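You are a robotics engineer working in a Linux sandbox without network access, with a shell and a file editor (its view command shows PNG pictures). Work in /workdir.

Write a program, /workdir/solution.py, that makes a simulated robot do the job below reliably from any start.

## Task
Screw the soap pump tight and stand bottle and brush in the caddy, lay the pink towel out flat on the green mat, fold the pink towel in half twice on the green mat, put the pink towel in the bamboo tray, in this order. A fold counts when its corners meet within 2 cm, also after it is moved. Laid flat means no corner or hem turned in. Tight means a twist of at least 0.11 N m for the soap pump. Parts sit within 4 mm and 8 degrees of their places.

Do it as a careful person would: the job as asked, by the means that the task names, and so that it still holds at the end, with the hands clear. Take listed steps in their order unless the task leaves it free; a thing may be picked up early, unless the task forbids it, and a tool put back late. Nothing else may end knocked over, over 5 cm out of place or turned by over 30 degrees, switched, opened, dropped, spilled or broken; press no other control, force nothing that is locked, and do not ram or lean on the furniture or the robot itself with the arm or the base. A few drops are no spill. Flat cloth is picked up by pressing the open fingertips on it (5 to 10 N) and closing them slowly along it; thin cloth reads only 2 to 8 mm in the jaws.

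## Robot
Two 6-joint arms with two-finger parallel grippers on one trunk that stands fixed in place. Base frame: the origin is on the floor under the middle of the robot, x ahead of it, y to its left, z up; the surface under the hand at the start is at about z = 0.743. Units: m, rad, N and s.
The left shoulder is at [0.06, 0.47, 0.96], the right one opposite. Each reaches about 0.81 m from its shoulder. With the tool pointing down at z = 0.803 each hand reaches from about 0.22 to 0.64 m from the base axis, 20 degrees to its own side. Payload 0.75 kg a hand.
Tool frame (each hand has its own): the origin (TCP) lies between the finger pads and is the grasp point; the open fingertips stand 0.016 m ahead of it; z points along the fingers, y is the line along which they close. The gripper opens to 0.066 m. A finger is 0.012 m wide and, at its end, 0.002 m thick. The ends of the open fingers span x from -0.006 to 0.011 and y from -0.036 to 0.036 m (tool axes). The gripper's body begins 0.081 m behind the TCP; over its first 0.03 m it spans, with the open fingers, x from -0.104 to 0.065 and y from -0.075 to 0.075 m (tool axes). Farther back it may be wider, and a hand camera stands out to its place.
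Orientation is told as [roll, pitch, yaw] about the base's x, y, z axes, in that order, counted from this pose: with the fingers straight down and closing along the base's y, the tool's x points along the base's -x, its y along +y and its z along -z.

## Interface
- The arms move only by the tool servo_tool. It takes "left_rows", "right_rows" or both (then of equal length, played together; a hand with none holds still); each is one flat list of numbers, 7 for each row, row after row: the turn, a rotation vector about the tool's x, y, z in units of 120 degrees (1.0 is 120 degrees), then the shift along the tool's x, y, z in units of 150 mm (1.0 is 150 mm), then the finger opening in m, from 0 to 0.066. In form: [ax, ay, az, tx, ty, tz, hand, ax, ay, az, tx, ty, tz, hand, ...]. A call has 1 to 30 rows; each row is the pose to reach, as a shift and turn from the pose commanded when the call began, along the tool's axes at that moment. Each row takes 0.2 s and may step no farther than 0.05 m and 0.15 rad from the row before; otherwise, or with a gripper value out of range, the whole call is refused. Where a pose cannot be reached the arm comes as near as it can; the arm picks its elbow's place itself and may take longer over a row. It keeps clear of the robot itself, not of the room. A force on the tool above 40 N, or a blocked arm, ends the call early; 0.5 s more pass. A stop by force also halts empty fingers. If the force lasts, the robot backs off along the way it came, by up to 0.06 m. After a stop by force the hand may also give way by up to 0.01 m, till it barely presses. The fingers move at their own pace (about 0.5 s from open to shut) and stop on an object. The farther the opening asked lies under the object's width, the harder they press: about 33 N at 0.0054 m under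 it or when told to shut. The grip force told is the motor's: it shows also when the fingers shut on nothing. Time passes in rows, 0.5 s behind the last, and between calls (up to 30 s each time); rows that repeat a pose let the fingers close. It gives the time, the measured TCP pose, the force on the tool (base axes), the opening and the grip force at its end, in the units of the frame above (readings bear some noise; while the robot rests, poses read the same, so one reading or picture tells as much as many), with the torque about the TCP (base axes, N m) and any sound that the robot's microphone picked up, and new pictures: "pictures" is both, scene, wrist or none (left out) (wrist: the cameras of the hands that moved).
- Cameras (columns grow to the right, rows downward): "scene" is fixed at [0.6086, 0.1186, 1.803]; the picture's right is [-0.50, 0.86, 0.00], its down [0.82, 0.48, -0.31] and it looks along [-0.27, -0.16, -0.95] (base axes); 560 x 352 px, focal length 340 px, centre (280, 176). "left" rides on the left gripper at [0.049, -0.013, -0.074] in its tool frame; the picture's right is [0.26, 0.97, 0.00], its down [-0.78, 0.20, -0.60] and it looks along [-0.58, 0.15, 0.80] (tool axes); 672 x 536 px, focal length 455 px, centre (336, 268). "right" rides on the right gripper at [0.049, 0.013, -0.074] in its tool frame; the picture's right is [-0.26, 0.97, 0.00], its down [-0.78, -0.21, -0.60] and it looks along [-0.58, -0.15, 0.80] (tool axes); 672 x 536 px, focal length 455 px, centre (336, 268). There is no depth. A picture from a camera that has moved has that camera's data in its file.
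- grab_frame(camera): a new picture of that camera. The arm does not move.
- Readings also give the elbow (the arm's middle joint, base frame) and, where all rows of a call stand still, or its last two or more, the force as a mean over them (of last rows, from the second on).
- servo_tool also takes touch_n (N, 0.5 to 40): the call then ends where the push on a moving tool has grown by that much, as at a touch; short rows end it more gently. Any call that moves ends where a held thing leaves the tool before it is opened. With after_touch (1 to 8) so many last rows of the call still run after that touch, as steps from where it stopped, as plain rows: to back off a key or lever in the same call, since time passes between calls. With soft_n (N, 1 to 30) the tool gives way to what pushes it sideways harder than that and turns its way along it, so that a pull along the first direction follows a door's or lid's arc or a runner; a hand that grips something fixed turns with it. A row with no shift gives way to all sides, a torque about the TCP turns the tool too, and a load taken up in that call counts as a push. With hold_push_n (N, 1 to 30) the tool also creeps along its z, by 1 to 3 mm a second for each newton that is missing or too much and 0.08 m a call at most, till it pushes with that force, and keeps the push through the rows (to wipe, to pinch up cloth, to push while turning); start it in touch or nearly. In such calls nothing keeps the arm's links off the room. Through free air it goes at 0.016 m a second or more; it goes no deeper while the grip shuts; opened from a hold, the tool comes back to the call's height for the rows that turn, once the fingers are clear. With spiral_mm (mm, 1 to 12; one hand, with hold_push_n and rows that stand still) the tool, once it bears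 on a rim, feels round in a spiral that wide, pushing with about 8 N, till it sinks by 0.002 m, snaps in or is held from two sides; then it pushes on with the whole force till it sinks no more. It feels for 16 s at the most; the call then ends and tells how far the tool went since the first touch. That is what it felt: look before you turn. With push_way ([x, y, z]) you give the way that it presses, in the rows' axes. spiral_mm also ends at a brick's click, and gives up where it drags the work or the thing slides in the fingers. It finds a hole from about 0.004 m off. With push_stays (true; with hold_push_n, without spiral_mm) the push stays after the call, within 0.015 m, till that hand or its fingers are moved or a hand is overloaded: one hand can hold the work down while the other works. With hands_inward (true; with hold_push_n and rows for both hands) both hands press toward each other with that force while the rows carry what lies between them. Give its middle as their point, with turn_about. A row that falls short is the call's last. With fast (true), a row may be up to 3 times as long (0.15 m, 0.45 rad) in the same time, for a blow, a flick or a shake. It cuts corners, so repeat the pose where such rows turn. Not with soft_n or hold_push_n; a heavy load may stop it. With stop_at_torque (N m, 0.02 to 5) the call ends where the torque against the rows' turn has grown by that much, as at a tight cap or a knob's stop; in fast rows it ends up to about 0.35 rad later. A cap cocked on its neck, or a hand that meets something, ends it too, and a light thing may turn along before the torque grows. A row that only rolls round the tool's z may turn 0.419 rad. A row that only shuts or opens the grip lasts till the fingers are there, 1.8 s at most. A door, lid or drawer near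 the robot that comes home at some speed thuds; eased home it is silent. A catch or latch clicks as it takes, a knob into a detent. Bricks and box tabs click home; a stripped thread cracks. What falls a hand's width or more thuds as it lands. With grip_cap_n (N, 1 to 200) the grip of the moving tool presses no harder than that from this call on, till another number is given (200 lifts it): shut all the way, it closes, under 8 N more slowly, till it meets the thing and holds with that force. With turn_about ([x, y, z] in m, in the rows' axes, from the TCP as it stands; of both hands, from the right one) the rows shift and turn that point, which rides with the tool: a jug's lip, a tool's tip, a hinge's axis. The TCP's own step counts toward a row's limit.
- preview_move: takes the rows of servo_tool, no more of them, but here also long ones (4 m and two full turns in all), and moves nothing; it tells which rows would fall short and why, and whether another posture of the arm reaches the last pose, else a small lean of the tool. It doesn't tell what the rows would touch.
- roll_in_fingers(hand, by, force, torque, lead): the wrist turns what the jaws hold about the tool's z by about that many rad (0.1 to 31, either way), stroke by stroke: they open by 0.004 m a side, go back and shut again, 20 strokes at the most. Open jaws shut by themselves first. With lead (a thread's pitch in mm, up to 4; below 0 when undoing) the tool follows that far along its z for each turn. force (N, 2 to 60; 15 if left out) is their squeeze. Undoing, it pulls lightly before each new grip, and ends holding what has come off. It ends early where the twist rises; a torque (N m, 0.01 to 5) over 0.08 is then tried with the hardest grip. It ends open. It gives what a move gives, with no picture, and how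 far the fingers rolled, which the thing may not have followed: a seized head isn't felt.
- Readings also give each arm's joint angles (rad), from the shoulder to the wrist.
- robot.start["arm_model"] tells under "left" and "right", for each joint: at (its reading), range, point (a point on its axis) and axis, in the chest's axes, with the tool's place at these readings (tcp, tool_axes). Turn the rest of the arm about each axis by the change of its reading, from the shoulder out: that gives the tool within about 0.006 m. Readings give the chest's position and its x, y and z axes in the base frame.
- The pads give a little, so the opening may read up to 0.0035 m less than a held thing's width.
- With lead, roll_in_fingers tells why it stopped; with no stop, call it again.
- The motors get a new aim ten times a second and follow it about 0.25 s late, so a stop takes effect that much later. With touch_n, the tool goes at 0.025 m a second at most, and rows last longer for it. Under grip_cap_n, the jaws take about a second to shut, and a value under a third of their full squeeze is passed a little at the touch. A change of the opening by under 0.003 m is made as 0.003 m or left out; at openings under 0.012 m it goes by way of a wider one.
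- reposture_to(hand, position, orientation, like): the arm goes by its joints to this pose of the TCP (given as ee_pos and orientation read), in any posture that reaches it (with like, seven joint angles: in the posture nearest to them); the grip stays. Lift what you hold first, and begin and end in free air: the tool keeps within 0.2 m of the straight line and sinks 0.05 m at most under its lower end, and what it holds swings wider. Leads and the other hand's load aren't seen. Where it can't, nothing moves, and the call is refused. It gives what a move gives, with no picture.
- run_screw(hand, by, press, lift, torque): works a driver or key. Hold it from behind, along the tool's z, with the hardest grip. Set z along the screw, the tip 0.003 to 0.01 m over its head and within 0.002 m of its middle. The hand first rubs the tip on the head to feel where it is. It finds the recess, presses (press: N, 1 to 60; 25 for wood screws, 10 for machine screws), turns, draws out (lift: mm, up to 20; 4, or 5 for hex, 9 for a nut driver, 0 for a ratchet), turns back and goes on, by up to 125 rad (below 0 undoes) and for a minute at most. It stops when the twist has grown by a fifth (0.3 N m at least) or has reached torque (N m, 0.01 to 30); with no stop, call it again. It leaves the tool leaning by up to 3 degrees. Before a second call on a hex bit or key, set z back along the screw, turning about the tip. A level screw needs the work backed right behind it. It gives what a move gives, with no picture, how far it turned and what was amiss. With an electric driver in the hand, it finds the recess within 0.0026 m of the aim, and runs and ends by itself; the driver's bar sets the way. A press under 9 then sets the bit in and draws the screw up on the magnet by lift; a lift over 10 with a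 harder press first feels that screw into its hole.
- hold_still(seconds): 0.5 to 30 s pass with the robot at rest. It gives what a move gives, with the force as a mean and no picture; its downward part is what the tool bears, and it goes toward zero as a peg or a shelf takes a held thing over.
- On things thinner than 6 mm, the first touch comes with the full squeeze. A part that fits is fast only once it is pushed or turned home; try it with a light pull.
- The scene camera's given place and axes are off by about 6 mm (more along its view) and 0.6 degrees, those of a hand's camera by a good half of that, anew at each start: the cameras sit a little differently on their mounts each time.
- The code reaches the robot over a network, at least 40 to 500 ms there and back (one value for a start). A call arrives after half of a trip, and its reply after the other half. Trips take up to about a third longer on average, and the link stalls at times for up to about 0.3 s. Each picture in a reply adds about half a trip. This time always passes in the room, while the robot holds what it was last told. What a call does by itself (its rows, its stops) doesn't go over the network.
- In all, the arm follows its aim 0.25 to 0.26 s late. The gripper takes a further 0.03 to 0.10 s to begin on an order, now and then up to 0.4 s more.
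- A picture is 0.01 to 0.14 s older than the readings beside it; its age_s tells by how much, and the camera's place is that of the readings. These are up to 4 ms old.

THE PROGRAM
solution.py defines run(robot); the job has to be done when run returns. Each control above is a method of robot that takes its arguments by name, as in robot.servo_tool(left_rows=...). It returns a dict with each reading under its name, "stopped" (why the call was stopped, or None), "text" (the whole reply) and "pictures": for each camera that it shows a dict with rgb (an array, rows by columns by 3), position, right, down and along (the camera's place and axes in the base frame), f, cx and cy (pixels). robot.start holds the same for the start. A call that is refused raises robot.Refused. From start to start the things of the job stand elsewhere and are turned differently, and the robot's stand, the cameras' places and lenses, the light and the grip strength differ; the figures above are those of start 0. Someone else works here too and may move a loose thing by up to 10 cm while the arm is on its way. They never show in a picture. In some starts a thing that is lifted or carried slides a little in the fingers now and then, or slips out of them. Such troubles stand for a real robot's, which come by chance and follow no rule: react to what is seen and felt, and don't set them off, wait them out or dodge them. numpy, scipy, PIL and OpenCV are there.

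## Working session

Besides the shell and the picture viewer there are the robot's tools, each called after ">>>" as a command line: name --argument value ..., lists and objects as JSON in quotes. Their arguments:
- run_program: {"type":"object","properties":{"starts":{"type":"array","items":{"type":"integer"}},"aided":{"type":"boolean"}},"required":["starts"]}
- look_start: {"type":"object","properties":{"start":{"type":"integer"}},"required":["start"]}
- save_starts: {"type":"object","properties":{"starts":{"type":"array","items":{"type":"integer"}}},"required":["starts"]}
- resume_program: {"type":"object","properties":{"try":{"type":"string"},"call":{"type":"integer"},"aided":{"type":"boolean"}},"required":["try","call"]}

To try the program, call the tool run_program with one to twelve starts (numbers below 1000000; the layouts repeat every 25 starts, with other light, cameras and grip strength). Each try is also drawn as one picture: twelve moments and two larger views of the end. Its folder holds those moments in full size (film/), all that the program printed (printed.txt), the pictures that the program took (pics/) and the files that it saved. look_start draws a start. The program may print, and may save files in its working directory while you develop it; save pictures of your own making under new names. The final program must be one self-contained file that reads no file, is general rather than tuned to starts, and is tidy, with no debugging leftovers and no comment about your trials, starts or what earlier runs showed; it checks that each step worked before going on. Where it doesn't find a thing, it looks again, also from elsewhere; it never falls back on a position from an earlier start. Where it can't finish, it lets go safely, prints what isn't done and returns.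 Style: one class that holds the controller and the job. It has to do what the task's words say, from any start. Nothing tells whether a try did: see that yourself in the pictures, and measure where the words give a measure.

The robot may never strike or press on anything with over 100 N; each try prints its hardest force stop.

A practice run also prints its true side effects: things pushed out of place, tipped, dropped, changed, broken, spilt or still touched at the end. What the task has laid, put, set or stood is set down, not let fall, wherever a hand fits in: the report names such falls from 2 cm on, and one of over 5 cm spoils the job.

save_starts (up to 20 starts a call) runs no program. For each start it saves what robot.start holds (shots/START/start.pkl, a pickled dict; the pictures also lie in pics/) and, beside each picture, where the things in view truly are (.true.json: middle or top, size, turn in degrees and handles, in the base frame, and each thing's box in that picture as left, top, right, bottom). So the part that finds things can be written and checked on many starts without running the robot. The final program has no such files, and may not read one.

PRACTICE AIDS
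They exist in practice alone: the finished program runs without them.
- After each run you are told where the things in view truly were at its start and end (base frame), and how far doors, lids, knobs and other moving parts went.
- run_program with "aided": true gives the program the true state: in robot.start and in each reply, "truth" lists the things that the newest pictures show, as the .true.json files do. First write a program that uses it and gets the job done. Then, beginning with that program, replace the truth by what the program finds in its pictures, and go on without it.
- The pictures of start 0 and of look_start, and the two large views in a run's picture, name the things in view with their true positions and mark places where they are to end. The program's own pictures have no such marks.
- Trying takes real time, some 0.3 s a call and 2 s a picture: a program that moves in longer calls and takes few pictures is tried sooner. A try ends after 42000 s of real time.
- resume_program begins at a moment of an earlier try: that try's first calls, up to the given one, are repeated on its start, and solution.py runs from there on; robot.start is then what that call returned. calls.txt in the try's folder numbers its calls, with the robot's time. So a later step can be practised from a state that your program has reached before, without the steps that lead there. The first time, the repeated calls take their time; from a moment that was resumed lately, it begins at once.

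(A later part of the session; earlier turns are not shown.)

```bash
cd /workdir/dev; cat src/a_head.py src/j_motion.py
```

```text
"""Screws the pump on the soap bottle, fills the caddy, then spreads, folds and stows the towel."""
from types import SimpleNamespace

import cv2
import numpy as np
from scipy.ndimage import binary_fill_holes, gaussian_filter1d, map_coordinates
from scipy.optimize import least_squares
from scipy.spatial.transform import Rotation

HANDS = ("left", "right")
SIDE = {"left": 1.0, "right": -1.0}
UP = np.array([0.0, 0.0, 1.0])
DOWNWARD = np.diag([-1.0, 1.0, -1.0])
OPEN = 0.066
TIP = 0.0165                # fingertips ahead of the TCP
PAD_X = 0.0025              # middle of the pads along the tool's x
TABLE_Z, MAT_Z = 0.740, 0.743
MAT_HALF = np.array([0.185, 0.26])
TOWEL = np.array([0.28, 0.43])
LAYER = 0.006               # thickness of the towel
FINGERTIP = np.array([0.0035, 0.0, TIP])
PRESS = 0.005               # aiming this far under a surface presses it with about 7 N
SAFE_Z = 0.94               # above everything on the table
PLATFORM_X, PLATFORM_Z = 0.175, 0.84
CELL = 0.002                # of the map of the table
GRID = np.stack(np.meshgrid(np.arange(0.17, 0.87, CELL), np.arange(-0.64, 0.46, CELL), 0.0, indexing="ij"), -1)[:, :, 0]

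# Straight edges of a finger as the hand's camera sees them (tool axes, y counted from the pad).
FINGER_EDGES = np.array([[[-1.25, 0.0, 16.5], [-21.7, 5.67, -40.0]],
                         [[-1.25, 0.0, 16.5], [2.8, 0.0, 16.7]],
                         [[8.42, 2.24, 16.9], [16.0, 17.8, -20.0]]]) / 1000
# Joint angles from which a hand's camera sees several edges of the mat.
SURVEY_POSTURES = np.array([[1.0, -0.3, 2.3, 0.0, 0.5, 2.0], [0.3, 0.6, 0.8, 0.9, 1.6, 1.5],
                            [1.1, -0.3, 2.3, -0.8, 1.0, 0.0], [0.0, 0.5, 1.4, 0.6, 1.9, -1.1],
                            [0.1, -0.7, 2.5, 0.5, 0.7, -2.6]])
PARK_POSTURE = np.array([-0.5, -0.45, 1.95, 0.0, 1.55, 0.0])
# Spots on the mat that suit the arms' reach: for the bottle, and for the pump lying and standing.
BOTTLE_SPOT, LYING_SPOT, STANDING_SPOT = np.array([[0.32, 0.0, MAT_Z], [0.33, 0.195, MAT_Z], [0.45, 0.11, MAT_Z]])


class Failure(Exception):
    """A step of the job could not be done."""


# ---------------------------------------------------------------- geometry

def turn(vector):
    return cv2.Rodrigues(np.asarray(vector, float))[0]


def turn_of(matrix):
    return Rotation.from_matrix(matrix).as_rotvec()


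def turn_between(first, second):
    axis = np.cross(first, second)
    return unit(axis) * np.arctan2(norm(axis), first @ second)


def resampled(rows, count):
    """So many rows in even steps along these, without the first."""
    times = np.linspace(0, len(rows) - 1, count + 1)[1:]
    return np.array([np.interp(times, np.arange(len(rows)), column) for column in rows.T]).T


def about_z(angle):
    c, s = np.cos(angle), np.sin(angle)
    return np.array([[c, -s, 0], [s, c, 0], [0, 0, 1]])


def about_y(angle):
    c, s = np.cos(angle), np.sin(angle)
    return np.array([[c, 0, s], [0, 1, 0], [-s, 0, c]])


def norm(vector):
    return np.linalg.norm(vector, axis=-1)


def unit(vector):
    return vector / (norm(vector)[..., None] + 1e-12)


def wrap(angle, period=2 * np.pi):
    return (angle + period / 2) % period - period / 2


def heading(vector):
    return np.arctan2(vector[1], vector[0])


def level(angle):
    return np.array([np.cos(angle), np.sin(angle), 0.0])


def at_height(point, z):
    return np.array([point[0], point[1], z])


def tool_axes(yaw, lean=0.0, toward=None):
    """Fingers down and turned by yaw, then swung by lean toward a heading (default: the yaw)."""
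    toward = yaw if toward is None else toward
    return turn(lean * level(toward - np.pi / 2)) @ about_z(yaw) @ DOWNWARD


def arm_links(model, chest):
    """Link lengths and joint senses of an arm, from the robot's own description."""
    points, axes, angles = np.array(model["point"]), np.array(model["axis"]), np.array(model["at"])
    upper, fore, hand = points[3] - points[1], points[5] - points[3], model["tcp"] - points[5]
    sense = np.sign([axes[0, 2], 1, 1, axes[4] @ fore, 1, axes[6] @ hand])
    bend = np.arctan2(upper @ level(angles[0] * sense[0]), upper[2]) - angles[1]
    return SimpleNamespace(shoulder=points[1] + chest, upper=norm(upper), bend=bend, fore=norm(fore),
                           hand=norm(hand), sense=sense, limits=np.delete(model["range"], 2, 0))


def arm_points(links, joints):
    """Elbow, wrist, TCP and tool axes at these joint angles."""
    a = joints * links.sense
    waist = about_z(a[0])
    elbow = links.shoulder + links.upper * (waist @ about_y(a[1] + links.bend))[:, 2]
    forearm = waist @ about_y(a[1] + a[2])
    wrist = elbow + links.fore * forearm[:, 2]
    axes = forearm @ about_z(a[3]) @ about_y(a[4]) @ about_z(a[5])
    return elbow, wrist, wrist + links.hand * axes[:, 2], axes


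def forward(links, joints):
    return arm_points(links, joints)[2:]


def inverse(links, position, axes, near, margin=0.0):
    """The joint angles nearest to `near` that give this pose; None where there are none."""
    reach = position - links.hand * axes[:, 2] - links.shoulder
    radius, span = np.hypot(reach[0], reach[1]), norm(reach)
    cosine = (links.upper ** 2 + span ** 2 - links.fore ** 2) / (2 * links.upper * span)
    if abs(cosine) > 1:
        return None
    upper = np.arctan2(radius, reach[2]) - np.arccos(cosine)
    fore = np.arctan2(radius - links.upper * np.sin(upper), reach[2] - links.upper * np.cos(upper))
    rest = (about_z(heading(reach)) @ about_y(fore)).T @ axes
    options = []
    for flip in (1, -1):
        roll = np.arctan2(flip * rest[1, 2], flip * rest[0, 2])
        pitch = flip * np.arccos(np.clip(rest[2, 2], -1, 1))
        spin = heading(((about_z(roll) @ about_y(pitch)).T @ rest)[:, 0])
        joints = links.sense * [heading(reach), upper - links.bend, fore - upper + links.bend, roll, pitch, spin]
        if np.all(joints > links.limits[:, 0] + margin) and np.all(joints < links.limits[:, 1] - margin):
            options.append(joints)
    return min(options, key=lambda joints: norm(joints - near), default=None)


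def sag_and_friction(links, joints):
    """How far each soft joint hangs from its command, and half the width of its friction band."""
    elbow, wrist, tcp, _ = arm_points(links, joints)
    out = level(joints[0] * links.sense[0])
    r_elbow, r_wrist, r_tcp = ((point - links.shoulder) @ out for point in (elbow, wrist, tcp))
    on_shoulder = 7.6 * r_elbow + 7.6 * r_wrist + 3.9 * r_tcp
    on_elbow = 7.6 * (r_wrist - r_elbow) + 3.9 * (r_tcp - r_elbow)
    sag = np.array([0, 3.4 * on_shoulder, 1.5 * on_elbow, 0, 0, 0])
    band = np.array([3, 3 + 2.2 * abs(on_shoulder), 5 + 2 * abs(on_elbow), 4, 6, 4])
    return sag / 1000, band / 1000


# ---------------------------------------------------------------- pictures

def project(view, points):
    local = (points - view.position) @ view.axes
    return local[..., :2] / np.maximum(local[..., 2:], 1e-3) * view.f + view.centre


def rays(view, pixels):
    flat = (np.asarray(pixels, float) - view.centre) / view.f
    return np.concatenate([flat, np.ones(flat.shape[:-1] + (1,))], -1) @ view.axes.T


def on_plane(view, pixels, z):
    ray = rays(view, pixels)
    return view.position + ray * ((z - view.position[2]) / np.minimum(ray[..., 2:], -1e-3))


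def shifted(view, change):
    """The view with its camera moved and turned by a small change (base axes)."""
    return SimpleNamespace(**{**vars(view), "position": view.position + change[:3],
                              "axes": turn(change[3:6]) @ view.axes})


def sample(image, pixels):
    where = [pixels[..., 1], pixels[..., 0]]
    if image.ndim == 2:
        return map_coordinates(image, where, order=1, mode="nearest")
    return np.stack([map_coordinates(plane, where, order=1, mode="nearest") for plane in np.moveaxis(image, 2, 0)], -1)


def within(image, pixels, border=2):
    return np.all((pixels >= border) & (pixels <= np.array(image.shape[1::-1]) - 1 - border), axis=-1)


def colours(rgb, white=1.0, blur=0.8):
    """Brightness, redness and blueness (both as logarithms against green) of a picture."""
    image = (cv2.GaussianBlur(rgb.astype(np.float32), (0, 0), blur) + 2) / np.float32(white)
    return image[..., 1], np.log(image[..., 0] / image[..., 1]), np.log(image[..., 2] / image[..., 1])


def opened(mask, size):
    return cv2.morphologyEx(mask.astype(np.uint8), cv2.MORPH_OPEN, np.ones((size, size), np.uint8))


def blobs(mask, least):
    """The connected parts of a mask with at least so many pixels, the largest first."""
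    count, labels, stats, _ = cv2.connectedComponentsWithStats(mask.astype(np.uint8))
    order = sorted(range(1, count), key=lambda k: -stats[k, cv2.CC_STAT_AREA])
    return [labels == k for k in order if stats[k, cv2.CC_STAT_AREA] >= least]


def outline(mask):
    contours = cv2.findContours(mask.astype(np.uint8), cv2.RETR_EXTERNAL, cv2.CHAIN_APPROX_NONE)[0]
    return max(contours, key=len)[:, 0].astype(float)


def peak_places(profiles):
    """For each row, where its highest value lies, to a fraction of a sample."""
    best = np.clip(np.argmax(profiles, 1), 1, profiles.shape[1] - 2)
    before, top, after = (profiles[np.arange(len(best)), best + k] for k in (-1, 0, 1))
    return best + np.clip(0.5 * (before - after) / np.minimum(before - 2 * top + after, -1e-9), -1, 1)


def green_mask(rgb):
    bright, red, blue = colours(rgb, blur=1.0)
    return opened((red + blue < -0.28) & (red < -0.08) & (red > -0.55) & (blue < -0.04) & (bright > 28), 5)


def mat_border(rgb, reach):
    """Pixels on the border between the green mat and the table, and the table's colour there."""
    image = cv2.GaussianBlur(rgb.astype(np.float32), (0, 0), 1.0) + 2
    steps = np.linspace(-reach, reach, 21)
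    pixels, table = [np.zeros((0, 2))], [np.zeros((0, 3))]
    for part in blobs(green_mask(rgb), 1500):
        border = gaussian_filter1d(outline(part), 3, axis=0, mode="wrap")
        normal = unit(np.roll(border, -3, 0) - np.roll(border, 3, 0))[::5, ::-1] * [-1, 1]
        lines = border[::5, None] + normal[:, None] * steps[:, None]
        seen = sample(image, lines)
        inner, outer = seen[:, :3, 0].mean(1), seen[:, -4:].mean(1)
        good = within(rgb, lines).all(1) & (outer[:, 0] > 1.6 * inner) & (outer.max(1) < 1.3 * outer.min(1))
        place = (peak_places(np.gradient(seen[..., 0], axis=1)) - 10) * reach / 10
        pixels.append((border[::5] + normal * place[:, None])[good])
        table.append(outer[good])
    return np.vstack(pixels), np.vstack(table)


def mat_corners(mat):
    flat = np.array([[-1, -1], [1, -1], [1, 1], [-1, 1]]) * MAT_HALF @ about_z(mat[2])[:2, :2].T + mat[:2]
    return np.c_[flat, np.full(4, MAT_Z)]


def border_misfit(view, pixels, mat):
    """Distance in pixels from each border pixel to the nearest edge of the mat."""
    corners = mat_corners(mat) - view.position
    planes = np.cross(corners, np.roll(corners, -1, 0))
    misfit = rays(view, pixels) @ (planes / norm((planes @ view.axes)[:, :2])[:, None]).T * view.f
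    return misfit[np.arange(len(misfit)), np.argmin(np.abs(misfit), 1)]


def finger_edges(opening):
    edges = FINGER_EDGES + [0, opening / 2, 0]
    return np.vstack([edges, edges * [1, -1, 1]])


def fit_mount(camera, image):
    """Corrects a hand camera's place in the tool frame from the open fingers' outline in a picture."""
    edges, change = finger_edges(OPEN), np.zeros(6)
    which = np.repeat(np.arange(6), [40, 8, 40] * 2)
    along = np.concatenate([np.linspace(0.1, 1, 40), np.linspace(0.3, 1.6, 8), np.linspace(0.1, 1, 40)] * 2)
    points = edges[which, 0] + (edges[which, 1] - edges[which, 0]) * along[:, None]
    inside = np.array([[0.004, sign * (OPEN / 2 + 0.003), -0.005] for sign in np.repeat([1, -1], 3)])

    def lines(view):
        ends = project(view, edges)
        normal = unit(ends[:, 1] - ends[:, 0])[:, ::-1] * [-1, 1]
        return ends[:, 0], normal * np.sign(np.sum((ends[:, 0] - project(view, inside)) * normal, 1))[:, None]

    for reach in (50, 20, 6, 3):
        view = shifted(camera, change)
        steps = np.arange(-reach, reach + 0.1, 0.5)
        start, normal = project(view, points), lines(view)[1][which]
        across = start[:, None] + normal[:, None] * steps[:, None]
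        seen = sample(image, across)
        rise = np.gradient(np.log(seen + 10) if reach > 6 else seen, axis=1)
        good = within(image, start, 8) & (seen[:, -1] > 1.3 * seen.min(1))
        found = start + normal * (peak_places(rise) * 0.5 - reach)[:, None]

        def misfit(x):
            origin, outward = lines(shifted(camera, x))
            distance = np.sum((found - origin[which]) * outward[which], 1)
            return np.r_[distance[good], x / ([0.006] * 3 + [0.008] * 3)]

        change = least_squares(misfit, change, loss="soft_l1" if reach > 6 else "cauchy",
                               f_scale=max(reach / 20, 0.5), x_scale=0.002).x
    return shifted(camera, change)


class Job:
    """The controller of both arms, and the steps of the job."""

    def __init__(self, robot):
        self.robot = robot
        self.reading = robot.start
        self.arm = {hand: self.describe_arm(hand) for hand in HANDS}
        self.white = {}
        self.scene_error = np.zeros(6)
        self.mat = None
        self.things = {}
        self.held = None

    def describe_arm(self, hand):
        start, side = self.robot.start, SIDE[hand]
        links = arm_links(start["arm_model"][hand], np.array(start["chest position"]))
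        joints = np.delete(start[hand + "_joint angles"], 2)
        right, along = unit(np.array([0.2558 * side, 0.9667, 0])), unit(np.array([-0.577, 0.1526 * side, 0.8024]))
        picture = start["pictures"][hand]
        camera = SimpleNamespace(position=np.array([0.0485, -0.013 * side, -0.074]),
                                 axes=np.c_[right, np.cross(along, right), along], f=picture["f"],
                                 centre=np.array([picture["cx"], picture["cy"]]) - 0.5)
        return SimpleNamespace(links=links, camera=camera, offset=np.zeros(6), goal=joints, command=joints,
                               way=np.zeros(6), bias=np.zeros((2, 6)), sure=False, opening=start[hand + "_grip_width"])

    # ------------------------------------------------------------ where the arms are

    def read_joints(self, hand):
        """Joint angles as the motors tell them, refined by the more finely resolved pose reading."""
        rough = np.delete(self.reading[hand + "_joint angles"], 2)
        axes = Rotation.from_euler("xyz", self.reading[hand + "_orientation"]).as_matrix() @ DOWNWARD
        fine = inverse(self.arm[hand].links, np.array(self.reading[hand + "_ee_pos"]), axes, rough, -0.1)
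        return fine if fine is not None and np.abs(fine - rough).max() < 0.006 else rough

    def joints(self, hand):
        return self.read_joints(hand) + self.arm[hand].offset

    def pose(self, hand):
        return forward(self.arm[hand].links, self.joints(hand))

    def goal(self, hand):
        return forward(self.arm[hand].links, self.arm[hand].goal)

    def width(self, hand):
        return self.reading[hand + "_grip_width"]

    def solve(self, hand, position, axes, near=None, margin=0.11):
        arm = self.arm[hand]
        return inverse(arm.links, position, axes, arm.goal if near is None else near, margin)

    def outward(self, hand, point):
        return heading(point - self.arm[hand].links.shoulder)

    def within_reach(self, hand, position, axes):
        links = self.arm[hand].links
        slack = links.upper + links.fore - norm(position - links.hand * axes[:, 2] - links.shoulder)
        return slack > 0.015 and self.solve(hand, position, axes) is not None

    # ------------------------------------------------------------ moving

    def line(self, hand, position, axes=None, step=0.035, start=None):
        """Joint angles along a straight line to a pose."""
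        joints = self.arm[hand].goal if start is None else start
        origin, first = forward(self.arm[hand].links, joints)
        swing = np.zeros(3) if axes is None else turn_of(axes @ first.T)
        count = 1 + int(max(norm(position - origin) / step, norm(swing) / (3.5 * step)))
        path = []
        for share in np.arange(1, count + 1) / count:
            joints = self.solve(hand, origin + share * (position - origin), turn(share * swing) @ first, joints, 0.06)
            if joints is None:
                raise Failure(f"the {hand} hand cannot reach {np.round(position, 3)}")
            path.append(joints)
        return path

    def arc(self, hand, joints, step=0.04, start=None):
        """Joint angles along a straight line in joint space."""
        first = self.arm[hand].goal if start is None else start
        poses = [forward(self.arm[hand].links, first + share * (joints - first)) for share in np.linspace(0, 1, 9)]
        pace = max(max(norm(b[0] - a[0]) / step, norm(turn_of(b[1] @ a[1].T)) / (3.4 * step))
                   for a, b in zip(poses, poses[1:]))
        count = 1 + int(max(8 * pace, np.abs(joints - first).max() / 0.25))
        return list(first + np.arange(1, count + 1)[:, None] / count * (joints - first))

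    def commands(self, hand, path):
        """The joint commands that make the sagging, sticking joints follow a path."""
        arm = self.arm[hand]
        previous, way, result = self.joints(hand), arm.way, []
        for joints in path:
            way = np.clip(way + (joints - previous) / 0.004, -1, 1)
            sag, band = sag_and_friction(arm.links, joints)
            bias = arm.bias[0] * (1 - way) / 2 + arm.bias[1] * (1 + way) / 2
            result.append(np.clip(joints - arm.offset - sag + way * band - bias,
                                  arm.links.limits[:, 0] + 0.01, arm.links.limits[:, 1] - 0.01))
            previous = joints
        arm.way = way
        return result

    def follow(self, paths, openings=None, free=True, **options):
        """Plays joint paths of one or both hands together. Returns why the robot stopped, if it did."""
        count = max(len(path) for path in paths.values())
        tracks = {}
        for hand, path in paths.items():
            arm = self.arm[hand]
            path = list(path) + [path[-1]] * (count - len(path))
            wanted = np.broadcast_to((openings or {}).get(hand, arm.opening), count)
            tracks[hand] = np.c_[[arm.command] + self.commands(hand, path), np.r_[wanted[0], wanted]]
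            arm.goal, arm.opening = path[-1], float(wanted[-1])
        stopped = self.play(tracks, **options)
        for hand in paths:
            arm = self.arm[hand]
            if stopped or "hold_push_n" in options or "soft_n" in options:
                arm.goal = self.joints(hand)
            elif free:
                error = np.clip(self.joints(hand) - arm.goal, -0.03, 0.03) * (np.abs(arm.way) == 1)
                arm.bias = np.clip(arm.bias + error * np.where([arm.way < 0, arm.way > 0], 1.0, 0.4), -0.05, 0.05)
        return stopped

    def play(self, tracks, **options):
        """Sends tracks of joint commands and openings, split into steps and calls that the robot accepts."""
        pieces = 1
        for hand, track in tracks.items():
            poses = [forward(self.arm[hand].links, row[:6]) for row in track]
            pieces = np.maximum(pieces, [1 + int(max(norm(b[0] - a[0]) / 0.048, norm(turn_of(b[1] @ a[1].T)) / 0.145))
                                         for a, b in zip(poses, poses[1:])])
        times = np.concatenate([k + np.arange(1, n + 1) / n for k, n in enumerate(pieces)])
        for first in range(0, len(times), 30):
            sent, rows = {}, {}
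            for hand, track in tracks.items():
                arm = self.arm[hand]
                sent[hand] = np.array([np.interp(times[first:first + 30], np.arange(len(track)), column)
                                       for column in track.T]).T
                origin, frame = forward(arm.links, arm.command)
                rows[hand + "_rows"] = []
                for row in sent[hand]:
                    position, axes = forward(arm.links, row[:6])
                    rows[hand + "_rows"] += np.r_[turn_of(frame.T @ axes) / np.radians(120),
                                                  (position - origin) @ frame / 0.15, np.clip(row[6], 0, OPEN)].tolist()
            self.reading = self.robot.servo_tool(**rows, **options)
            stopped = self.reading["stopped"] or ("out of reach" if "out of reach" in self.reading["text"] else None)
            for hand in tracks:
                self.track_command(hand, sent[hand][:, :6], stopped, options)
            if stopped:
                return stopped
        return None

    def track_command(self, hand, sent, stopped, options):
        """Works out what the arm is now commanded to, also where a call ended early or gave way."""
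        arm = self.arm[hand]
        yielded = "hold_push_n" in options or "soft_n" in options
        if not stopped and not yielded:
            arm.command = sent[-1]
            return
        joints = self.read_joints(hand)
        neutral = joints - sag_and_friction(arm.links, joints)[0]
        command = sent[-1]
        if stopped:
            track = np.vstack([arm.command, sent])
            dense = np.vstack([np.linspace(a, b, 20) for a, b in zip(track, track[1:])])
            command = dense[np.argmin(norm((dense - neutral) * [1, 1, 1, 0.3, 0.3, 0.3]))]
        if yielded:
            position, axes = forward(arm.links, neutral)
            position = position + axes[:, 2] * (0.009 + options.get("hold_push_n", 0) / 1400)
            estimate = inverse(arm.links, position, forward(arm.links, command)[1], command, -0.1)
            command = neutral if estimate is None else estimate
        arm.command, arm.way, arm.bias, arm.sure = command, np.zeros(6), arm.bias - arm.bias.mean(0), False

    def resync(self, hand):
        """In free air, makes the arm's command exactly what the controller takes it to be."""
        arm = self.arm[hand]
        position, axes = forward(arm.links, arm.command)
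        try:
            self.reading = self.robot.reposture_to(
                hand=hand, position=position.tolist(), like=np.insert(arm.command, 2, 0).tolist(),
                orientation=Rotation.from_matrix(axes @ DOWNWARD).as_euler("xyz").tolist())
        except self.robot.Refused:
            return
        arm.bias, arm.sure = arm.bias - arm.bias.mean(0), True

    def move(self, hand, position, axes=None, opening=None, step=0.035, **options):
        return self.follow({hand: self.line(hand, position, axes, step)},
                           None if opening is None else {hand: opening}, **options)

    def swing(self, hand, position, axes, opening=None):
        """Goes to a pose through free air by the shortest way of the joints."""
        joints = self.solve(hand, position, axes)
        if joints is None:
            raise Failure(f"the {hand} hand cannot reach {np.round(position, 3)}")
        for _ in range(2):
            stopped = self.follow({hand: self.arc(hand, joints)}, None if opening is None else {hand: opening})
            if self.arm[hand].sure:
                break
            self.resync(hand)
        return stopped

    def travel(self, hand, position, axes, opening=None):
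        """Goes to a pose over the top of whatever stands on the table."""
        here, frame = self.goal(hand)
        if norm((position - here)[:2]) < 0.03 and norm(turn_of(axes @ frame.T)) < 0.3 and self.arm[hand].sure:
            return self.move(hand, position, axes, opening)
        if here[2] < SAFE_Z - 0.01:
            self.move(hand, self.pulled_in(hand, at_height(here, SAFE_Z), frame), step=0.045)
        self.swing(hand, self.pulled_in(hand, at_height(position, max(position[2], SAFE_Z)), axes), axes, opening)
        if position[2] < SAFE_Z:
            self.move(hand, position)

    def pulled_in(self, hand, position, axes):
        """A position, brought nearer to the shoulder if it is out of reach."""
        for pull in np.arange(0, 0.15, 0.005):
            nearer = position - pull * level(self.outward(hand, position))
            if self.within_reach(hand, nearer, axes):
                return nearer
        return position

    def settle(self, hand, sideways=0.001, upright=0.003, tries=6):
        """Nudges the command until the tool really stands at its goal."""
        for _ in range(tries):
            error = self.pose(hand)[0] - self.goal(hand)[0]
            if norm(error[:2]) < sideways and abs(error[2]) < upright:
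                return
            self.follow({hand: [self.arm[hand].goal]})

    def set_fingers(self, hand, opening, rows=3, **options):
        """Moves the fingers and leaves the arm's command as it is."""
        arm = self.arm[hand]
        arm.opening = opening
        self.play({hand: np.tile(np.r_[arm.command, opening], (rows + 1, 1))}, **options)
        if "hold_push_n" in options:
            arm.goal = self.joints(hand)
        return self.width(hand)

    def park(self, *hands):
        self.follow({hand: self.arc(hand, PARK_POSTURE) for hand in hands})

    # ------------------------------------------------------------ cameras

    def hand_view(self, hand, joints):
        camera = self.arm[hand].camera
        position, axes = forward(self.arm[hand].links, joints)
        return SimpleNamespace(position=position + axes @ camera.position, axes=axes @ camera.axes,
                               f=camera.f, centre=camera.centre, name=hand)

    def look(self, name):
        """A new picture with its camera's corrected place."""
        reply = self.robot.grab_frame(camera=name)
        self.reading = {**self.reading, **reply}
        picture = reply["pictures"][name]
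        if name == "scene":
            view = SimpleNamespace(position=np.array(picture["position"]), f=picture["f"], name=name,
                                   axes=np.c_[picture["right"], picture["down"], picture["along"]],
                                   centre=np.array([picture["cx"], picture["cy"]]) - 0.5)
            view = shifted(view, self.scene_error)
        else:
            view = self.hand_view(name, self.joints(name))
            view.opening, view.mount = self.width(name), self.arm[name].camera
        view.rgb, view.white = picture["rgb"], self.white.get(name)
        return view

    def calibrate(self):
        """Finds the mat, the cameras' true places and the joints' zero errors from the mat's edges."""
        for hand in HANDS:
            self.resync(hand)
        self.follow({hand: self.line(hand, at_height(self.goal(hand)[0], 1.05)) for hand in HANDS},
                    dict.fromkeys(HANDS, OPEN))
        shots = {hand: [] for hand in HANDS}
        for posture in SURVEY_POSTURES:
            self.follow({hand: self.arc(hand, posture) + [posture] for hand in HANDS})
            for hand in HANDS:
                rgb = self.look(hand).rgb
                shots[hand].append((self.read_joints(hand), rgb, *mat_border(rgb, 5)))
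        self.park(*HANDS)
        scene = self.look("scene")
        border, table = mat_border(scene.rgb, 3)
        if len(border) < 30:
            raise Failure("the green mat is not in view")
        self.white["scene"] = np.median(table, 0)
        for hand in HANDS:
            table = np.vstack([shot[3] for shot in shots[hand]])
            self.white[hand] = np.median(table, 0)
            mean = np.mean([shot[1][..., 1] for shot in shots[hand]], 0, dtype=np.float32)
            self.arm[hand].camera = fit_mount(self.arm[hand].camera, cv2.GaussianBlur(mean, (0, 0), 1))
        self.fit_arms(shots, scene, border)

    def fit_arms(self, shots, scene, border):
        flat = on_plane(scene, border, MAT_Z)[:, :2]
        middle, size, angle = cv2.minAreaRect(flat.astype(np.float32))
        first = np.r_[middle, wrap(np.radians(angle) + (size[0] > size[1]) * np.pi / 2, np.pi)]
        cameras = {hand: self.arm[hand].camera for hand in HANDS}
        spread = np.r_[[0.05] * 3, [0.008] * 3, [0.01] * 3,
                       ([0.02, 0.008, 0.008, 0.03, 0.03, 0.04] + [0.0003] * 3 + [0.002] * 3) * 2]

        def misfit(x):
            mat = first + x[:3]
            parts = [x / spread * 3, border_misfit(shifted(scene, x[3:9]), border, mat)]
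            for hand, own in zip(HANDS, x[9:].reshape(2, 12)):
                self.arm[hand].camera = shifted(cameras[hand], own[6:])
                parts += [border_misfit(self.hand_view(hand, joints + own[:6]), pixels[::2], mat)
                          for joints, _, pixels, _ in shots[hand]]
            return np.concatenate(parts)

        def robust(x, scale):
            values = misfit(x)
            seen = values[len(x):]
            return np.r_[values[:len(x)], np.sign(seen) * scale * np.sqrt(np.log1p((seen / scale) ** 2))]

        x = np.zeros(len(spread))
        for scale in (20, 5, 1.5):
            x = least_squares(robust, x, args=(scale,), x_scale=spread, max_nfev=12).x
        if np.median(np.abs(misfit(x))) > 1.5:
            raise Failure("the cameras do not agree on where the mat is")
        self.mat, self.scene_error = first + x[:3], x[3:9]
        for hand, own in zip(HANDS, x[9:].reshape(2, 12)):
            self.arm[hand].offset = own[:6]
            self.arm[hand].goal = self.arm[hand].goal + own[:6]
```

```bash
cd /workdir/dev; cat src/m_things.py; cat exp/pm2.py; cat devbase.py build.sh
```

```text
    # ------------------------------------------------------------ finding, taking and setting down the small things

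    def drawn(self, view, *names):
        """The part of a picture that these things cover, with a margin."""
        parts = [placed(self.things[name], part) for name in names if name in self.things
                 for part in SHAPES[name].parts + getattr(SHAPES[name], "bulk", [])]
        return cv2.dilate(silhouette(view, parts).view(np.uint8), np.ones((7, 7), np.uint8)) > 0

    def notice(self, view, shape, track=False):
        """Notes where a thing rests, if a picture shows it. Tracking, its last pose is tried first."""
        pose, quality = fit_outline(view, shape, self.things[shape.name], ON_TABLE) if track else (None, 0)
        if quality < 0.8:
            pose = find(view, shape, self.mat, shape is PUMP and self.drawn(view, CADDY.name))
        if pose is not None:
            self.things[shape.name] = pose
        self.seen(shape, pose, quality)
        return pose is not None

    def middle(self, shape):
        return placed(self.things[shape.name], np.vstack(shape.parts).mean(0))

    def locate(self, shape):
        """Looks for a thing where it was last, then with the scene camera, then all over the table."""
        def close_look(spot):
            distance = norm((spot - self.arm["left"].links.shoulder)[:2])
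            return self.notice(self.watch("left", spot, 0.3, np.clip(2 * distance - 0.45, 0, 0.4)), shape)

        if shape.name in self.things and close_look(self.middle(shape)):
            return
        self.park("left")
        if self.notice(self.look("scene"), shape) and close_look(self.middle(shape)):
            return
        for x, y in ((0.3, 0.4), (0.47, 0.4), (0.64, 0.4), (0.64, 0.22), (0.47, 0.22), (0.3, 0.22), (0.3, 0.03), (0.47, 0.03)):
            if close_look(np.array([x, y, TABLE_Z + 0.03])) and close_look(self.middle(shape)):
                return
        raise Failure(f"the {shape.name} was not found")

    def columns(self, but):
        """Upright cylinders (x, y, top, radius) that hold the small things, except one."""
        return np.array([[*placed(pose, np.array(middle)) + radius * UP, radius] for name, pose in self.things.items()
                         if name != but.name for middle, radius in SHAPES[name].columns]).reshape(-1, 4)

    def has_room(self, position, axes, opening, shape, margin):
        """Whether the left hand can come to a pose from above without touching anything but a thing."""
        if not all(self.within_reach("left", position + rise * UP, axes) for rise in (0, 0.035)):
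            return False
        points, columns = placed((position, axes), gripper_points(opening)), self.columns(shape)
        beside = norm(points[:, None, :2] - columns[:, :2]) - columns[:, 3]
        platform = np.maximum(points[:, 0] - PLATFORM_X, points[:, 2] - PLATFORM_Z)
        return (np.all(np.maximum(beside, 2 * (points[:, 2:] - columns[:, 2])) > margin) and platform.min() > margin
                and points[:, 2].min() > ground_height(self.mat, position) + 0.001)

    def upright_grips(self, shape, feet, grip, opening):
        """Tool poses with one common lean that hold a round thing standing at each of several places."""
        for margin in (0.014, 0.007, 0.0):
            for lean in np.radians(sorted(range(-32, 53, 4), key=lambda lean: abs(lean - 1))):
                poses = []
                for foot in feet:
                    frames = (tool_axes(self.outward("left", foot) + spin, lean)
                              for spin in np.radians(sorted(range(-135, 136, 15), key=abs)))
                    options = ((foot + grip[0] * UP - axes @ [PAD_X, 0, grip[1]], axes) for axes in frames)
                    poses.append(next((pose for pose in options if self.has_room(*pose, opening, shape, margin)), None))
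                if all(poses):
                    return poses
        raise Failure(f"there is no room to hold the {shape.name}")

    def take(self, shape, plan, opening, force, hover):
        """Grips a thing with the left hand as a plan for its pose says, following it if it is moved meanwhile."""
        for _ in range(8):
            position, axes = plan(self.things[shape.name])
            self.travel("left", self.pulled_in("left", position - hover * axes[:, 2] + 0.012 * axes[:, 0], axes), axes, opening)
            for _ in range(2):
                if not self.notice(self.look("left"), shape, track=True):
                    self.locate(shape)
                    break
                target, frame = plan(self.things[shape.name])
                if norm(target - position) > 0.012 or norm(turn_of(frame @ axes.T)) > 0.3:
                    break
                position, axes = target, frame
                self.move("left", position - 0.8 * hover * axes[:, 2], axes)
            else:
                if self.close_on(shape, position, axes, force):
                    return
                self.set_fingers("left", opening)
                self.move("left", self.goal("left")[0] - 0.8 * hover * axes[:, 2])
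                self.locate(shape)
        raise Failure(f"the {shape.name} could not be picked up")

    def close_on(self, shape, position, axes, force):
        """The last stretch of a grip, corrected by a look between the fingers."""
        expected = self.things[shape.name]
        if self.move("left", position, axes, step=0.012):
            return False
        pose, quality = fit_outline(self.look("left"), shape, expected, ON_TABLE * [1, 1, 1, 1, 1, 0.3], reach=0.005)
        self.seen(shape, pose, quality)
        if quality < 0.4:
            return False
        middle = np.vstack(shape.parts).mean(0)
        self.move("left", position + at_height(placed(pose, middle) - placed(expected, middle), 0))
        self.settle("left", 0.0012, 0.002, 4)
        origin, frame = in_frame(self.pose("left"), pose)
        width = self.set_fingers("left", 0.0, 7, grip_cap_n=force)
        self.say("grip", shape.name, mm(width), mm(origin))
        self.held = origin - np.array([0, origin[1] + frame[1, 2] * -(origin @ frame[:, 2]), 0]), frame
        self.things[shape.name] = pose
        return abs(width - shape.width) < 0.005

    def foot(self):
        return placed(self.pose("left"), self.held[0])

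    def check_hold(self, shape):
        self.things[shape.name] = compose(self.pose("left"), self.held)
        if self.width("left") < shape.width - 0.008:
            raise Failure(f"the {shape.name} slipped from the fingers")

    def carry(self, shape, position, axes, radius):
        """Carries a thing to above a tool pose, by the way on which it can stay lowest."""
        start, first = self.goal("left")
        columns, swing = self.columns(shape), heading((axes @ first.T)[:, 0])
        spin = self.spin("left") + swing - wrap(self.outward("left", position) - self.outward("left", start))
        swing += wrap(spin) - spin
        under = start[2] - min(placed(compose((start, first), self.held), np.vstack(shape.parts))[:, 2].min(), self.foot()[2])
        shares = np.linspace(0, 1, 2 + int(max(norm(position - start) / 0.022, abs(swing) / 0.12)))
        aside = np.cross(unit(at_height(position - start, 0)), UP)
        options = []
        for bow in np.linspace(-0.16, 0.16, 9):
            points = start + shares[:, None] * (position - start) + bow * np.sin(np.pi * shares)[:, None] * aside
            feet = points + [(about_z(share * swing) @ first) @ self.held[0] for share in shares]
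            near = norm(feet[:, None, :2] - columns[:, :2]) < columns[:, 3] + radius + 0.02
            floor = np.where(near, columns[:, 2], MAT_Z).max(1, initial=MAT_Z) + 0.012 + under
            floor[-1] = max(floor[-1], position[2])
            points[:, 2] = (floor - 0.02 * np.maximum(np.abs(np.subtract.outer(*[np.arange(len(floor))] * 2)) - 1, 0)).max(1)
            frames = [about_z(share * swing) @ first for share in shares]
            fine = all(self.has_room(point, frame, shape.width, shape, 0.004) for point, frame in zip(points[1:-1], frames[1:-1]))
            options.append((points[:, 2].mean() + 0.05 * abs(bow) + (not fine), points, frames))
        cost, points, frames = min(options, key=lambda option: option[0])
        if cost > 1.5:
            points, frames = options[4][1:]
            points[:, 2] = np.maximum(points[:, 2], columns[:, 2].max() + 0.015 + under)
        path = []
        for point, frame in zip(points, frames):
            path += self.line("left", self.pulled_in("left", point, frame), frame, 0.033, path[-1] if path else None)
        self.follow({"left": path})
        self.check_hold(shape)

    def set_down(self, shape, position, opening):
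        """Lowers what the left hand holds until it rests, and lets go."""
        self.move("left", position + 0.004 * UP, step=0.01)
        self.settle("left", 0.003, 0.0015, 3)
        self.check_hold(shape)
        self.move("left", position - 0.002 * UP, step=0.003, free=False)
        self.let_go(shape, opening)

    def let_go(self, shape, opening):
        self.things[shape.name] = compose(self.pose("left"), self.held)
        self.set_fingers("left", opening, 4)
        here, axes = self.goal("left")
        self.move("left", self.pulled_in("left", here - 0.07 * axes[:, 2], axes), step=0.02)
        self.held = None

    def seat(self, shape, base, mouth, depth):
        """Lowers the held thing's foot on to a spot of another thing (in that thing's axes), and in by a depth."""
        def aim(rise):
            axes = self.goal("left")[1]
            axes = turn(turn_between((axes @ self.held[1])[:, 2], UP)) @ axes
            return placed(self.things[base.name], mouth) + rise * UP - axes @ self.held[0], axes

        for rise, back in ((0.03, 0.025), (0.012, 0.0)):
            position, axes = aim(rise)
            self.move("left", position + back * axes[:, 0], axes)
            view = self.look("left")
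            self.check_hold(shape)
            pose, quality = fit_outline(view, shape, self.things[shape.name], [0.003] * 3 + [0.01] * 3, reach=0.004)
            self.seen(shape, pose, quality, self.things[shape.name])
            hidden = self.drawn(view, *(name for name in (PUMP.name, BOTTLE.name, BRUSH.name) if name != base.name))
            found, quality = fit_outline(view, base, self.things[base.name], ON_TABLE * [1, 1, 1, 1, 1, 0.1], hidden)
            self.seen(base, found, quality, self.things[base.name])
            if quality > 0.4:
                self.things[base.name] = found
        self.move("left", *aim(0.004), step=0.01)
        self.settle("left", 0.0006, 0.002, 8)
        top = placed(self.things[base.name], mouth)[2]
        self.say("settled", mm(self.pose("left")[0] - self.goal("left")[0])); self.truth_line(shape, base)
        end = self.goal("left")[0] - (depth + 0.008) * UP
        for _ in range(2):
            if self.move("left", end, step=0.003, free=False, touch_n=8) is None:
                break
        self.say("sunk", mm(top - self.foot()[2])); self.truth_line(shape, base)
        if top - self.foot()[2] < 0.004:
            self.set_fingers("left", 0.0, hold_push_n=10, spiral_mm=4, push_way=(-UP @ self.goal("left")[1]).tolist())
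            self.say("spiral", mm(top - self.foot()[2]), self.tail()); self.truth_line(shape, base)
            if top - self.foot()[2] < depth - 0.003:
                self.move("left", at_height(self.goal("left")[0], end[2]), step=0.003, free=False, touch_n=10)
        return top - self.foot()[2]

    # ------------------------------------------------------------ the pump, the bottle and the brush

    def fetch_bottle(self):
        """Stands the bottle on the mat, where both hands reach it."""
        def plan(pose):
            return self.upright_grips(BOTTLE, [pose[0], BOTTLE_SPOT], (0.06, 0.0), OPEN)[0]

        self.take(BOTTLE, plan, OPEN, 20, 0.085)
        axes = self.upright_grips(BOTTLE, [self.things[BOTTLE.name][0], BOTTLE_SPOT], (0.06, 0.0), OPEN)[1][1]
        axes = about_z(heading((axes @ self.goal("left")[1].T)[:, 0])) @ self.goal("left")[1]
        position = BOTTLE_SPOT - axes @ self.held[0]
        self.carry(BOTTLE, position, axes, 0.025)
        self.set_down(BOTTLE, position, OPEN)

    def lay_pump(self):
        """Lays the pump on the mat with its head pointing away from the left shoulder."""
        def plan(pose):
            collar, along = placed(pose, 0.011 * UP), heading(pose[1][:, 2])
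            out = self.outward("left", collar)
            for margin in (0.008, 0.0):
                for off, lean in sorted(((off, lean) for off in (0, -15, 15, -30, 30, -75, 75) for lean in range(0, 45, 4)),
                                        key=lambda option: 1.5 * abs(option[0]) + option[1]):
                    axes = tool_axes(along + np.radians(off), np.radians(lean), out)
                    for rise in (0.0, 0.003, 0.006):
                        position = collar + rise * UP - axes @ [PAD_X, 0, 0.007]
                        if self.has_room(position, axes, 0.048, PUMP, margin):
                            return position, axes
            raise Failure("there is no room to hold the soap pump")

        self.take(PUMP, plan, 0.048, 12, 0.06)
        pose = compose(self.goal("left"), self.held)
        swing = about_z(self.outward("left", LYING_SPOT) - heading(pose[1][:, 2]))
        axes = swing @ self.goal("left")[1]
        position = LYING_SPOT + (self.things[PUMP.name][0][2] - ground_height(self.mat, pose[0])) * UP - axes @ self.held[0]
        self.carry(PUMP, position, axes, 0.04)
        self.set_down(PUMP, position, 0.048)

    def stand_pump(self):
        """Takes the lying pump with the hand leaning back, and swings it upright."""
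        pose = self.things[PUMP.name]
        axes = tool_axes(heading(pose[1][:, 2]), np.radians(-38))
        position = placed(pose, 0.0125 * UP) - axes @ [PAD_X, 0, 0.008]
        self.travel("left", position - 0.04 * axes[:, 2], axes, 0.05)
        if not self.close_on(PUMP, position, axes, 8):
            raise Failure("the soap pump could not be picked up")
        frame = tool_axes(self.outward("left", STANDING_SPOT), np.radians(50))
        rim = lathed((15.7, 0)) @ self.held[1].T + self.held[0]
        end = at_height(STANDING_SPOT - frame @ self.held[0], MAT_Z - (rim @ frame.T)[:, 2].min())
        path = self.line("left", position + 0.03 * UP)
        self.follow({"left": path + self.arc("left", self.solve("left", end + 0.025 * UP, frame), start=path[-1])})
        self.set_down(PUMP, end, 0.055)

    def hold_bottle(self):
        """The right hand grips the bottle from the side."""
        foot = self.things[BOTTLE.name][0]
        axes = tool_axes(self.outward("right", foot) + 0.2, np.radians(80))
        grip = 0.056 * UP - axes @ [PAD_X, 0, 0.004]
        self.travel("right", foot + grip - 0.075 * axes[:, 2], axes, OPEN)
        for back in (0.035, 0.0):
            pose, quality = fit_outline(self.look("right"), BOTTLE, self.things[BOTTLE.name], ON_TABLE, reach=0.012)
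            self.seen(BOTTLE, pose, quality, self.things[BOTTLE.name])
            if quality < 0.4:
                raise Failure("the soap bottle is not where it was")
            self.move("right", pose[0] + grip - back * axes[:, 2], step=0.012)
        self.settle("right")
        self.say("right at", mm(self.pose("right")[0] - self.goal("right")[0]), self.reading["right_contact_force"])
        if abs(self.set_fingers("right", 0.0, 7, grip_cap_n=20) - BOTTLE.width) > 0.005:
            raise Failure("the soap bottle could not be held")

    def release_bottle(self):
        self.set_fingers("right", OPEN)
        here, axes = self.goal("right")
        self.move("right", here - 0.08 * axes[:, 2], step=0.02)
        self.move("right", at_height(self.goal("right")[0], SAFE_Z))
        self.park("right")

    def take_pump(self):
        """Takes the standing pump by its collar, with the nozzle between the fingers."""
        def plan(pose):
            out = self.outward("left", pose[0])
            for lean in np.radians(np.arange(0, 30, 4)):
                axes = tool_axes(out + wrap(heading(pose[1][:, 0]) - out, np.pi), lean, out)
                position = pose[0] + 0.0215 * UP
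                if self.has_room(position, axes, 0.055, PUMP, 0.002):
                    return position, axes
            raise Failure("there is no room to hold the soap pump")

        self.take(PUMP, plan, 0.055, 15, 0.065)

    def put_pump_on(self):
        neck = np.array([0, 0, 0.108])
        mouth = placed(self.things[BOTTLE.name], neck)
        first = self.goal("left")[1]
        axes = about_z(self.outward("left", mouth) + 0.5 - heading(-first[:, 0])) @ first
        self.carry(PUMP, mouth + 0.03 * UP + 0.025 * axes[:, 0] - axes @ self.held[0], axes, 0.03)
        return self.seat(PUMP, BOTTLE, neck, 0.008)

    def put_in_caddy(self, shape, radius, axes):
        mouth = placed(self.things[CADDY.name], HOLES[shape.name])
        axes = about_z(heading((axes @ self.goal("left")[1].T)[:, 0])) @ self.goal("left")[1]
        self.carry(shape, mouth + 0.03 * UP + 0.025 * axes[:, 0] - axes @ self.held[0], axes, radius)
        sunk = self.seat(shape, CADDY, HOLES[shape.name], 0.027)
        self.let_go(shape, shape.width + 0.018)
        return sunk
def roll(j,angle,opening,sink=0,**o):
    a=j.arm['left']; n=int(abs(angle)/.4)+1
    if o: n=int(abs(angle)/.25)+1
    rows=np.array([[0,0,angle*k/n/np.radians(120),0,0,sink*k/n/.15,opening] for k in range(1,n+1)])
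    q0=j.read_joints('left')[5]
    j.reading=j.robot.servo_tool(left_rows=rows.ravel().tolist(),**o); a.opening=opening
    q=j.read_joints('left'); a.command=q-sag_and_friction(a.links,q)[0]; a.goal=j.joints('left'); a.sure=False; a.way=np.zeros(6)
    j.say('roll %.2f'%((q[5]-q0)*a.links.sense[5]),'z',mm(j.pose('left')[0]),'w',mm(j.width('left')),'F',j.reading['left_contact_force'],'T',j.reading['left_ft_torque'],(j.reading['stopped'] or '')[:150],'REACH' if 'reach' in j.reading['text'] else '','SOUND' if 'sound' in j.reading['text'] else '')
    return j.reading['stopped']
def screw(j):
    if j.variant%2:
        for k in range(3):
            j.reading=j.robot.roll_in_fingers(hand='left',by=12,force=15,torque=.2,lead=3); j.say('RIF',j.tail()); j.truth_line(PUMP,BOTTLE)
            if 'twist' in j.tail() or j.reading['stopped']: break
        roll(j,.01,OPEN); return
    for k in range(10):
        s=roll(j,np.pi,0,.002,stop_at_torque=.2); j.truth_line(PUMP,BOTTLE)
        if s: j.say(j.tail()); break
        j.set_fingers('left',OPEN); roll(j,-np.pi,OPEN); j.set_fingers('left',0,7)
    j.set_fingers('left',OPEN)
def run(robot):
    j=Dev(robot); j.quick()
    try:
        v=j.look('scene')
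        for s in SHAPES.values(): j.notice(v,s)
        j.locate(CADDY); j.locate(BOTTLE); j.fetch_bottle(); j.truth_line(BOTTLE)
        j.locate(PUMP)
        if j.things[PUMP.name][1][2,2]<.9:
            j.lay_pump(); j.locate(PUMP); j.stand_pump(); j.locate(PUMP); j.truth_line(PUMP)
        j.take_pump(); j.hold_bottle(); j.put_pump_on(); j.state('on'); screw(j)
        j.move('left',j.goal('left')[0]+.06*UP); j.resync('left'); j.release_bottle(); j.truth_line(PUMP,BOTTLE)
        foot=j.things[BOTTLE.name][0]; R=tool_axes(j.outward('left',foot)); j.travel('left',foot+.18*UP+.015*R[:,0],R,OPEN); v=j.look('left')
        fits=[fit_outline(v,PUMP,(foot+.096*UP,about_z(a)),[.003,.003,.003,.01,.01,.3]) for a in np.arange(0,6.2,.35)]
        pose,q=max(fits,key=lambda f:f[1]); j.seen(PUMP,pose,q); j.things[PUMP.name]=pose
        b,q=fit_outline(v,BOTTLE,j.things[BOTTLE.name],ON_TABLE,j.drawn(v,PUMP.name)); j.seen(BOTTLE,b,q); j.things[BOTTLE.name]=b
        out=j.outward('left',foot); R=tool_axes(out+wrap(heading(pose[1][:,0])-out,np.pi)); j.move('left',pose[0]+.07*UP,R); j.close_on(PUMP,pose[0]+.0215*UP,R,30)
        j.held=(j.held[0]-j.held[1][:,2]*(pose[0]-b[0])[2],j.held[1]); del j.things[PUMP.name]; BOTTLE.columns=[([0,0,.111],.028)]; BOTTLE.width=.031; BOTTLE.bulk=BOTTLE.bulk+[lathed((17,90),(17,140))]
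        hole=placed(j.things[CADDY.name],HOLES[BOTTLE.name]); out=j.outward('left',hole)
        j.put_in_caddy(BOTTLE,.025,tool_axes(out+wrap(heading(j.things[CADDY.name][1][:,1])-out,np.pi))); j.truth_line(BOTTLE,CADDY,PUMP)
        for shape,grip,opening,hover,r in((BRUSH,(.055,.006),.05,.06,.02),):
            j.locate(shape); hole=placed(j.things[CADDY.name],HOLES[shape.name])-.028*UP
            plan=lambda pose:j.upright_grips(shape,[pose[0],hole],grip,opening)
            j.take(shape,lambda pose:plan(pose)[0],opening,20,hover)
            j.put_in_caddy(shape,r,plan(j.things[shape.name])[1][1]); j.truth_line(shape,CADDY)
        j.travel('left',j.goal('left')[0]+.1*UP,j.goal('left')[1]); j.park('left')
    except Failure as e: j.say('FAIL',e)
    j.done()
# ======================= development only =======================
import pickle, time, os, sys
np.set_printoptions(precision=4,suppress=True,linewidth=170)
def mm(v): return np.round(np.asarray(v)*1000,1)
class Dev(Job):
    def __init__(self,robot):
        self.resumed=robot.start['time_s']>0.5
        self.t0=time.time(); self.lags=[]; self.views=[]; self.verbose=False
        if self.resumed:
            s0=pickle.load(open('/workdir/shots/0/start.pkl','rb')); real=robot.start
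            robot.start={**s0,**real,'pictures':s0['pictures'],'arm_model':s0['arm_model']}
        super().__init__(robot)
        try: self.variant=int(os.getcwd().split('start')[-1])
        except Exception: self.variant=0
        self.key='%.4f_%.4f_%.1f'%(robot.start['left_ee_pos'][0],robot.start['right_ee_pos'][1],robot.start['pictures'].get('scene',{}).get('f',0))
        self.truths={t['name']:t for t in robot.start.get('truth',[])}
    def say(self,*a):
        with open('log.txt','a') as f: print('[%5.1f]'%self.reading['time_s'],*a,file=f)
        if a and str(a[0]).isupper() and a[0]!='TOWEL': print('[%5.1f r%4.0f]'%(self.reading['time_s'],time.time()-self.t0),*a,flush=True)
    def truth(self,name,cam='scene'):
        if cam: self.look(cam)
        return self.truths.get(name)
    def look(self,name):
        v=super().look(name)
        for t in self.reading.get('truth',[]): self.truths[t['name']]=t
        d={k:w for k,w in vars(v).items() if k!='rgb'}; d['t']=self.reading['time_s']; d['truth']=self.reading.get('truth'); d['n']=len(self.views)
        d['pose']={h:self.pose(h) for h in HANDS}; d['white']=self.white.get(name); d['mat']=self.mat; d['width']={h:self.width(h) for h in HANDS}
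        os.makedirs('v',exist_ok=True); cv2.imwrite('v/%03d_%s.png'%(d['n'],name),v.rgb[...,::-1]); self.views.append(d); v.n=d['n']
        pickle.dump(self.views,open('views.pkl','wb')); return v
    def follow(self,paths,openings=None,free=True,**o):
        before={h:self.read_joints(h) for h in paths}
        s=super().follow(paths,openings,free,**o)
        for h in paths:
            a=self.arm[h]
            if not s and not o and free: self.lags.append((h,before[h],self.read_joints(h),a.command.copy(),a.way.copy(),np.array(paths[h][-2] if len(paths[h])>1 else before[h])-paths[h][-1]))
            if self.verbose or s: self.say(h,len(paths[h]),'at',mm(self.pose(h)[0]),'err',mm(self.pose(h)[0]-forward(a.links,paths[h][-1])[0]),'F',self.reading[h+'_contact_force'],'w',mm(self.width(h)),(s or '')[:200])
        return s
    def state(self,name):
        pickle.dump({k:v for k,v in vars(self).items() if k not in('variant','robot','reading','t0','views','lags','resumed')},open(name+'.pkl','wb')); self.say('state',name,'time',self.reading['time_s'])
    def restore(self,path): vars(self).update(pickle.load(open('/workdir/runs/'+path+'.pkl','rb')))
    def adopt(self,path,sync=HANDS):
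        self.restore(path)
        for h in HANDS:
            a=self.arm[h]; q=self.read_joints(h); a.goal=self.joints(h); a.command=q-sag_and_friction(a.links,q)[0]; a.way=np.zeros(6); a.bias*=0
            a.opening=self.width(h) if self.width(h)>.02 else 0.
            if h in sync: self.resync(h)
    def quick(self):
        f='/workdir/dev/cal/'+self.key+'.pkl'
        if os.path.exists(f):
            c=pickle.load(open(f,'rb')); self.mat,self.scene_error,self.white=c[:3]
            for h in HANDS:
                self.resync(h); self.arm[h].offset,self.arm[h].camera=c[3][h]; self.arm[h].goal=self.arm[h].goal+self.arm[h].offset
            self.follow({h:self.line(h,at_height(self.goal(h)[0],1.05)) for h in HANDS}); self.park(*HANDS)
        else:
            self.calibrate()
            pickle.dump((self.mat,self.scene_error,self.white,{h:(self.arm[h].offset,self.arm[h].camera) for h in HANDS}),open('cal_'+self.key+'.pkl','wb'))
        self.say('mat',self.mat)
    def tw(self):
        t=self.truth('pink towel')
        if t: self.say('TOWEL',np.int32(mm(t['own_corners'])).tolist(),t['lies_open'],t['top_z'],'tips',[np.int32(mm(self.pose(h)[0]+self.pose(h)[1]@FINGERTIP)).tolist() for h in HANDS],[float(mm(self.width(h))) for h in HANDS])
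        return t
    def true_pose(self,shape):
        t=self.truths.get({'brush':'nail brush','caddy':'stone caddy'}.get(shape.name,shape.name))
        return t
    def seen(self,shape,pose,quality=None,before=None):
        t=self.true_pose(shape)
        if pose is None: self.say('  see',shape.name,'NONE'); return
        c=placed(pose,np.array({'soap pump':[.0055,0,.0215],'caddy':[0,0,.017],'brush':[0,0,.033]}.get(shape.name,[0,0,.054])))
        self.say('  see',shape.name,mm(pose[0]).tolist(),'tilt %.0f'%np.degrees(np.arccos(np.clip(pose[1][2,2],-1,1))),'err',t and mm(c-t['centre']).tolist(),'' if quality is None else 'q %.2f'%quality,'' if before is None else 'moved %s'%mm(pose[0]-before[0]).tolist())
    def truth_line(self,*shapes):
        if not self.truths: return
        self.look('left'); self.say('  true',*[(s.name[-5:],np.int32(mm(t['centre'])).tolist(),t['yaw'],t['tilt']) for s in shapes for t in [self.true_pose(s)] if t],'F',self.reading['left_contact_force'],'T',self.reading['left_ft_torque'])
    def tail(self):
        return ' | '.join(l for l in self.reading['text'].split('\n') if not l.startswith(('left_','right_','chest','time_s','truth')))[:500]
    def done(self): pickle.dump(self.lags,open('lags.pkl','wb'))
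#!/bin/bash
# build.sh [experiment]  -> solution.py
cd /workdir/dev
for f in /workdir/runs/*/cal_*.pkl; do [ -f "$f" ] && cp -n "$f" cal/$(basename $f | sed 's/^cal_//'); done
cat src/[a-y]_*.py > lib.py
if [ -n "$1" ]; then cat lib.py devbase.py exp/$1.py > ../solution.py; else cat lib.py src/z_run.py > ../solution.py; fi
python3 -m py_compile ../solution.py && echo built $1 $(date)
```

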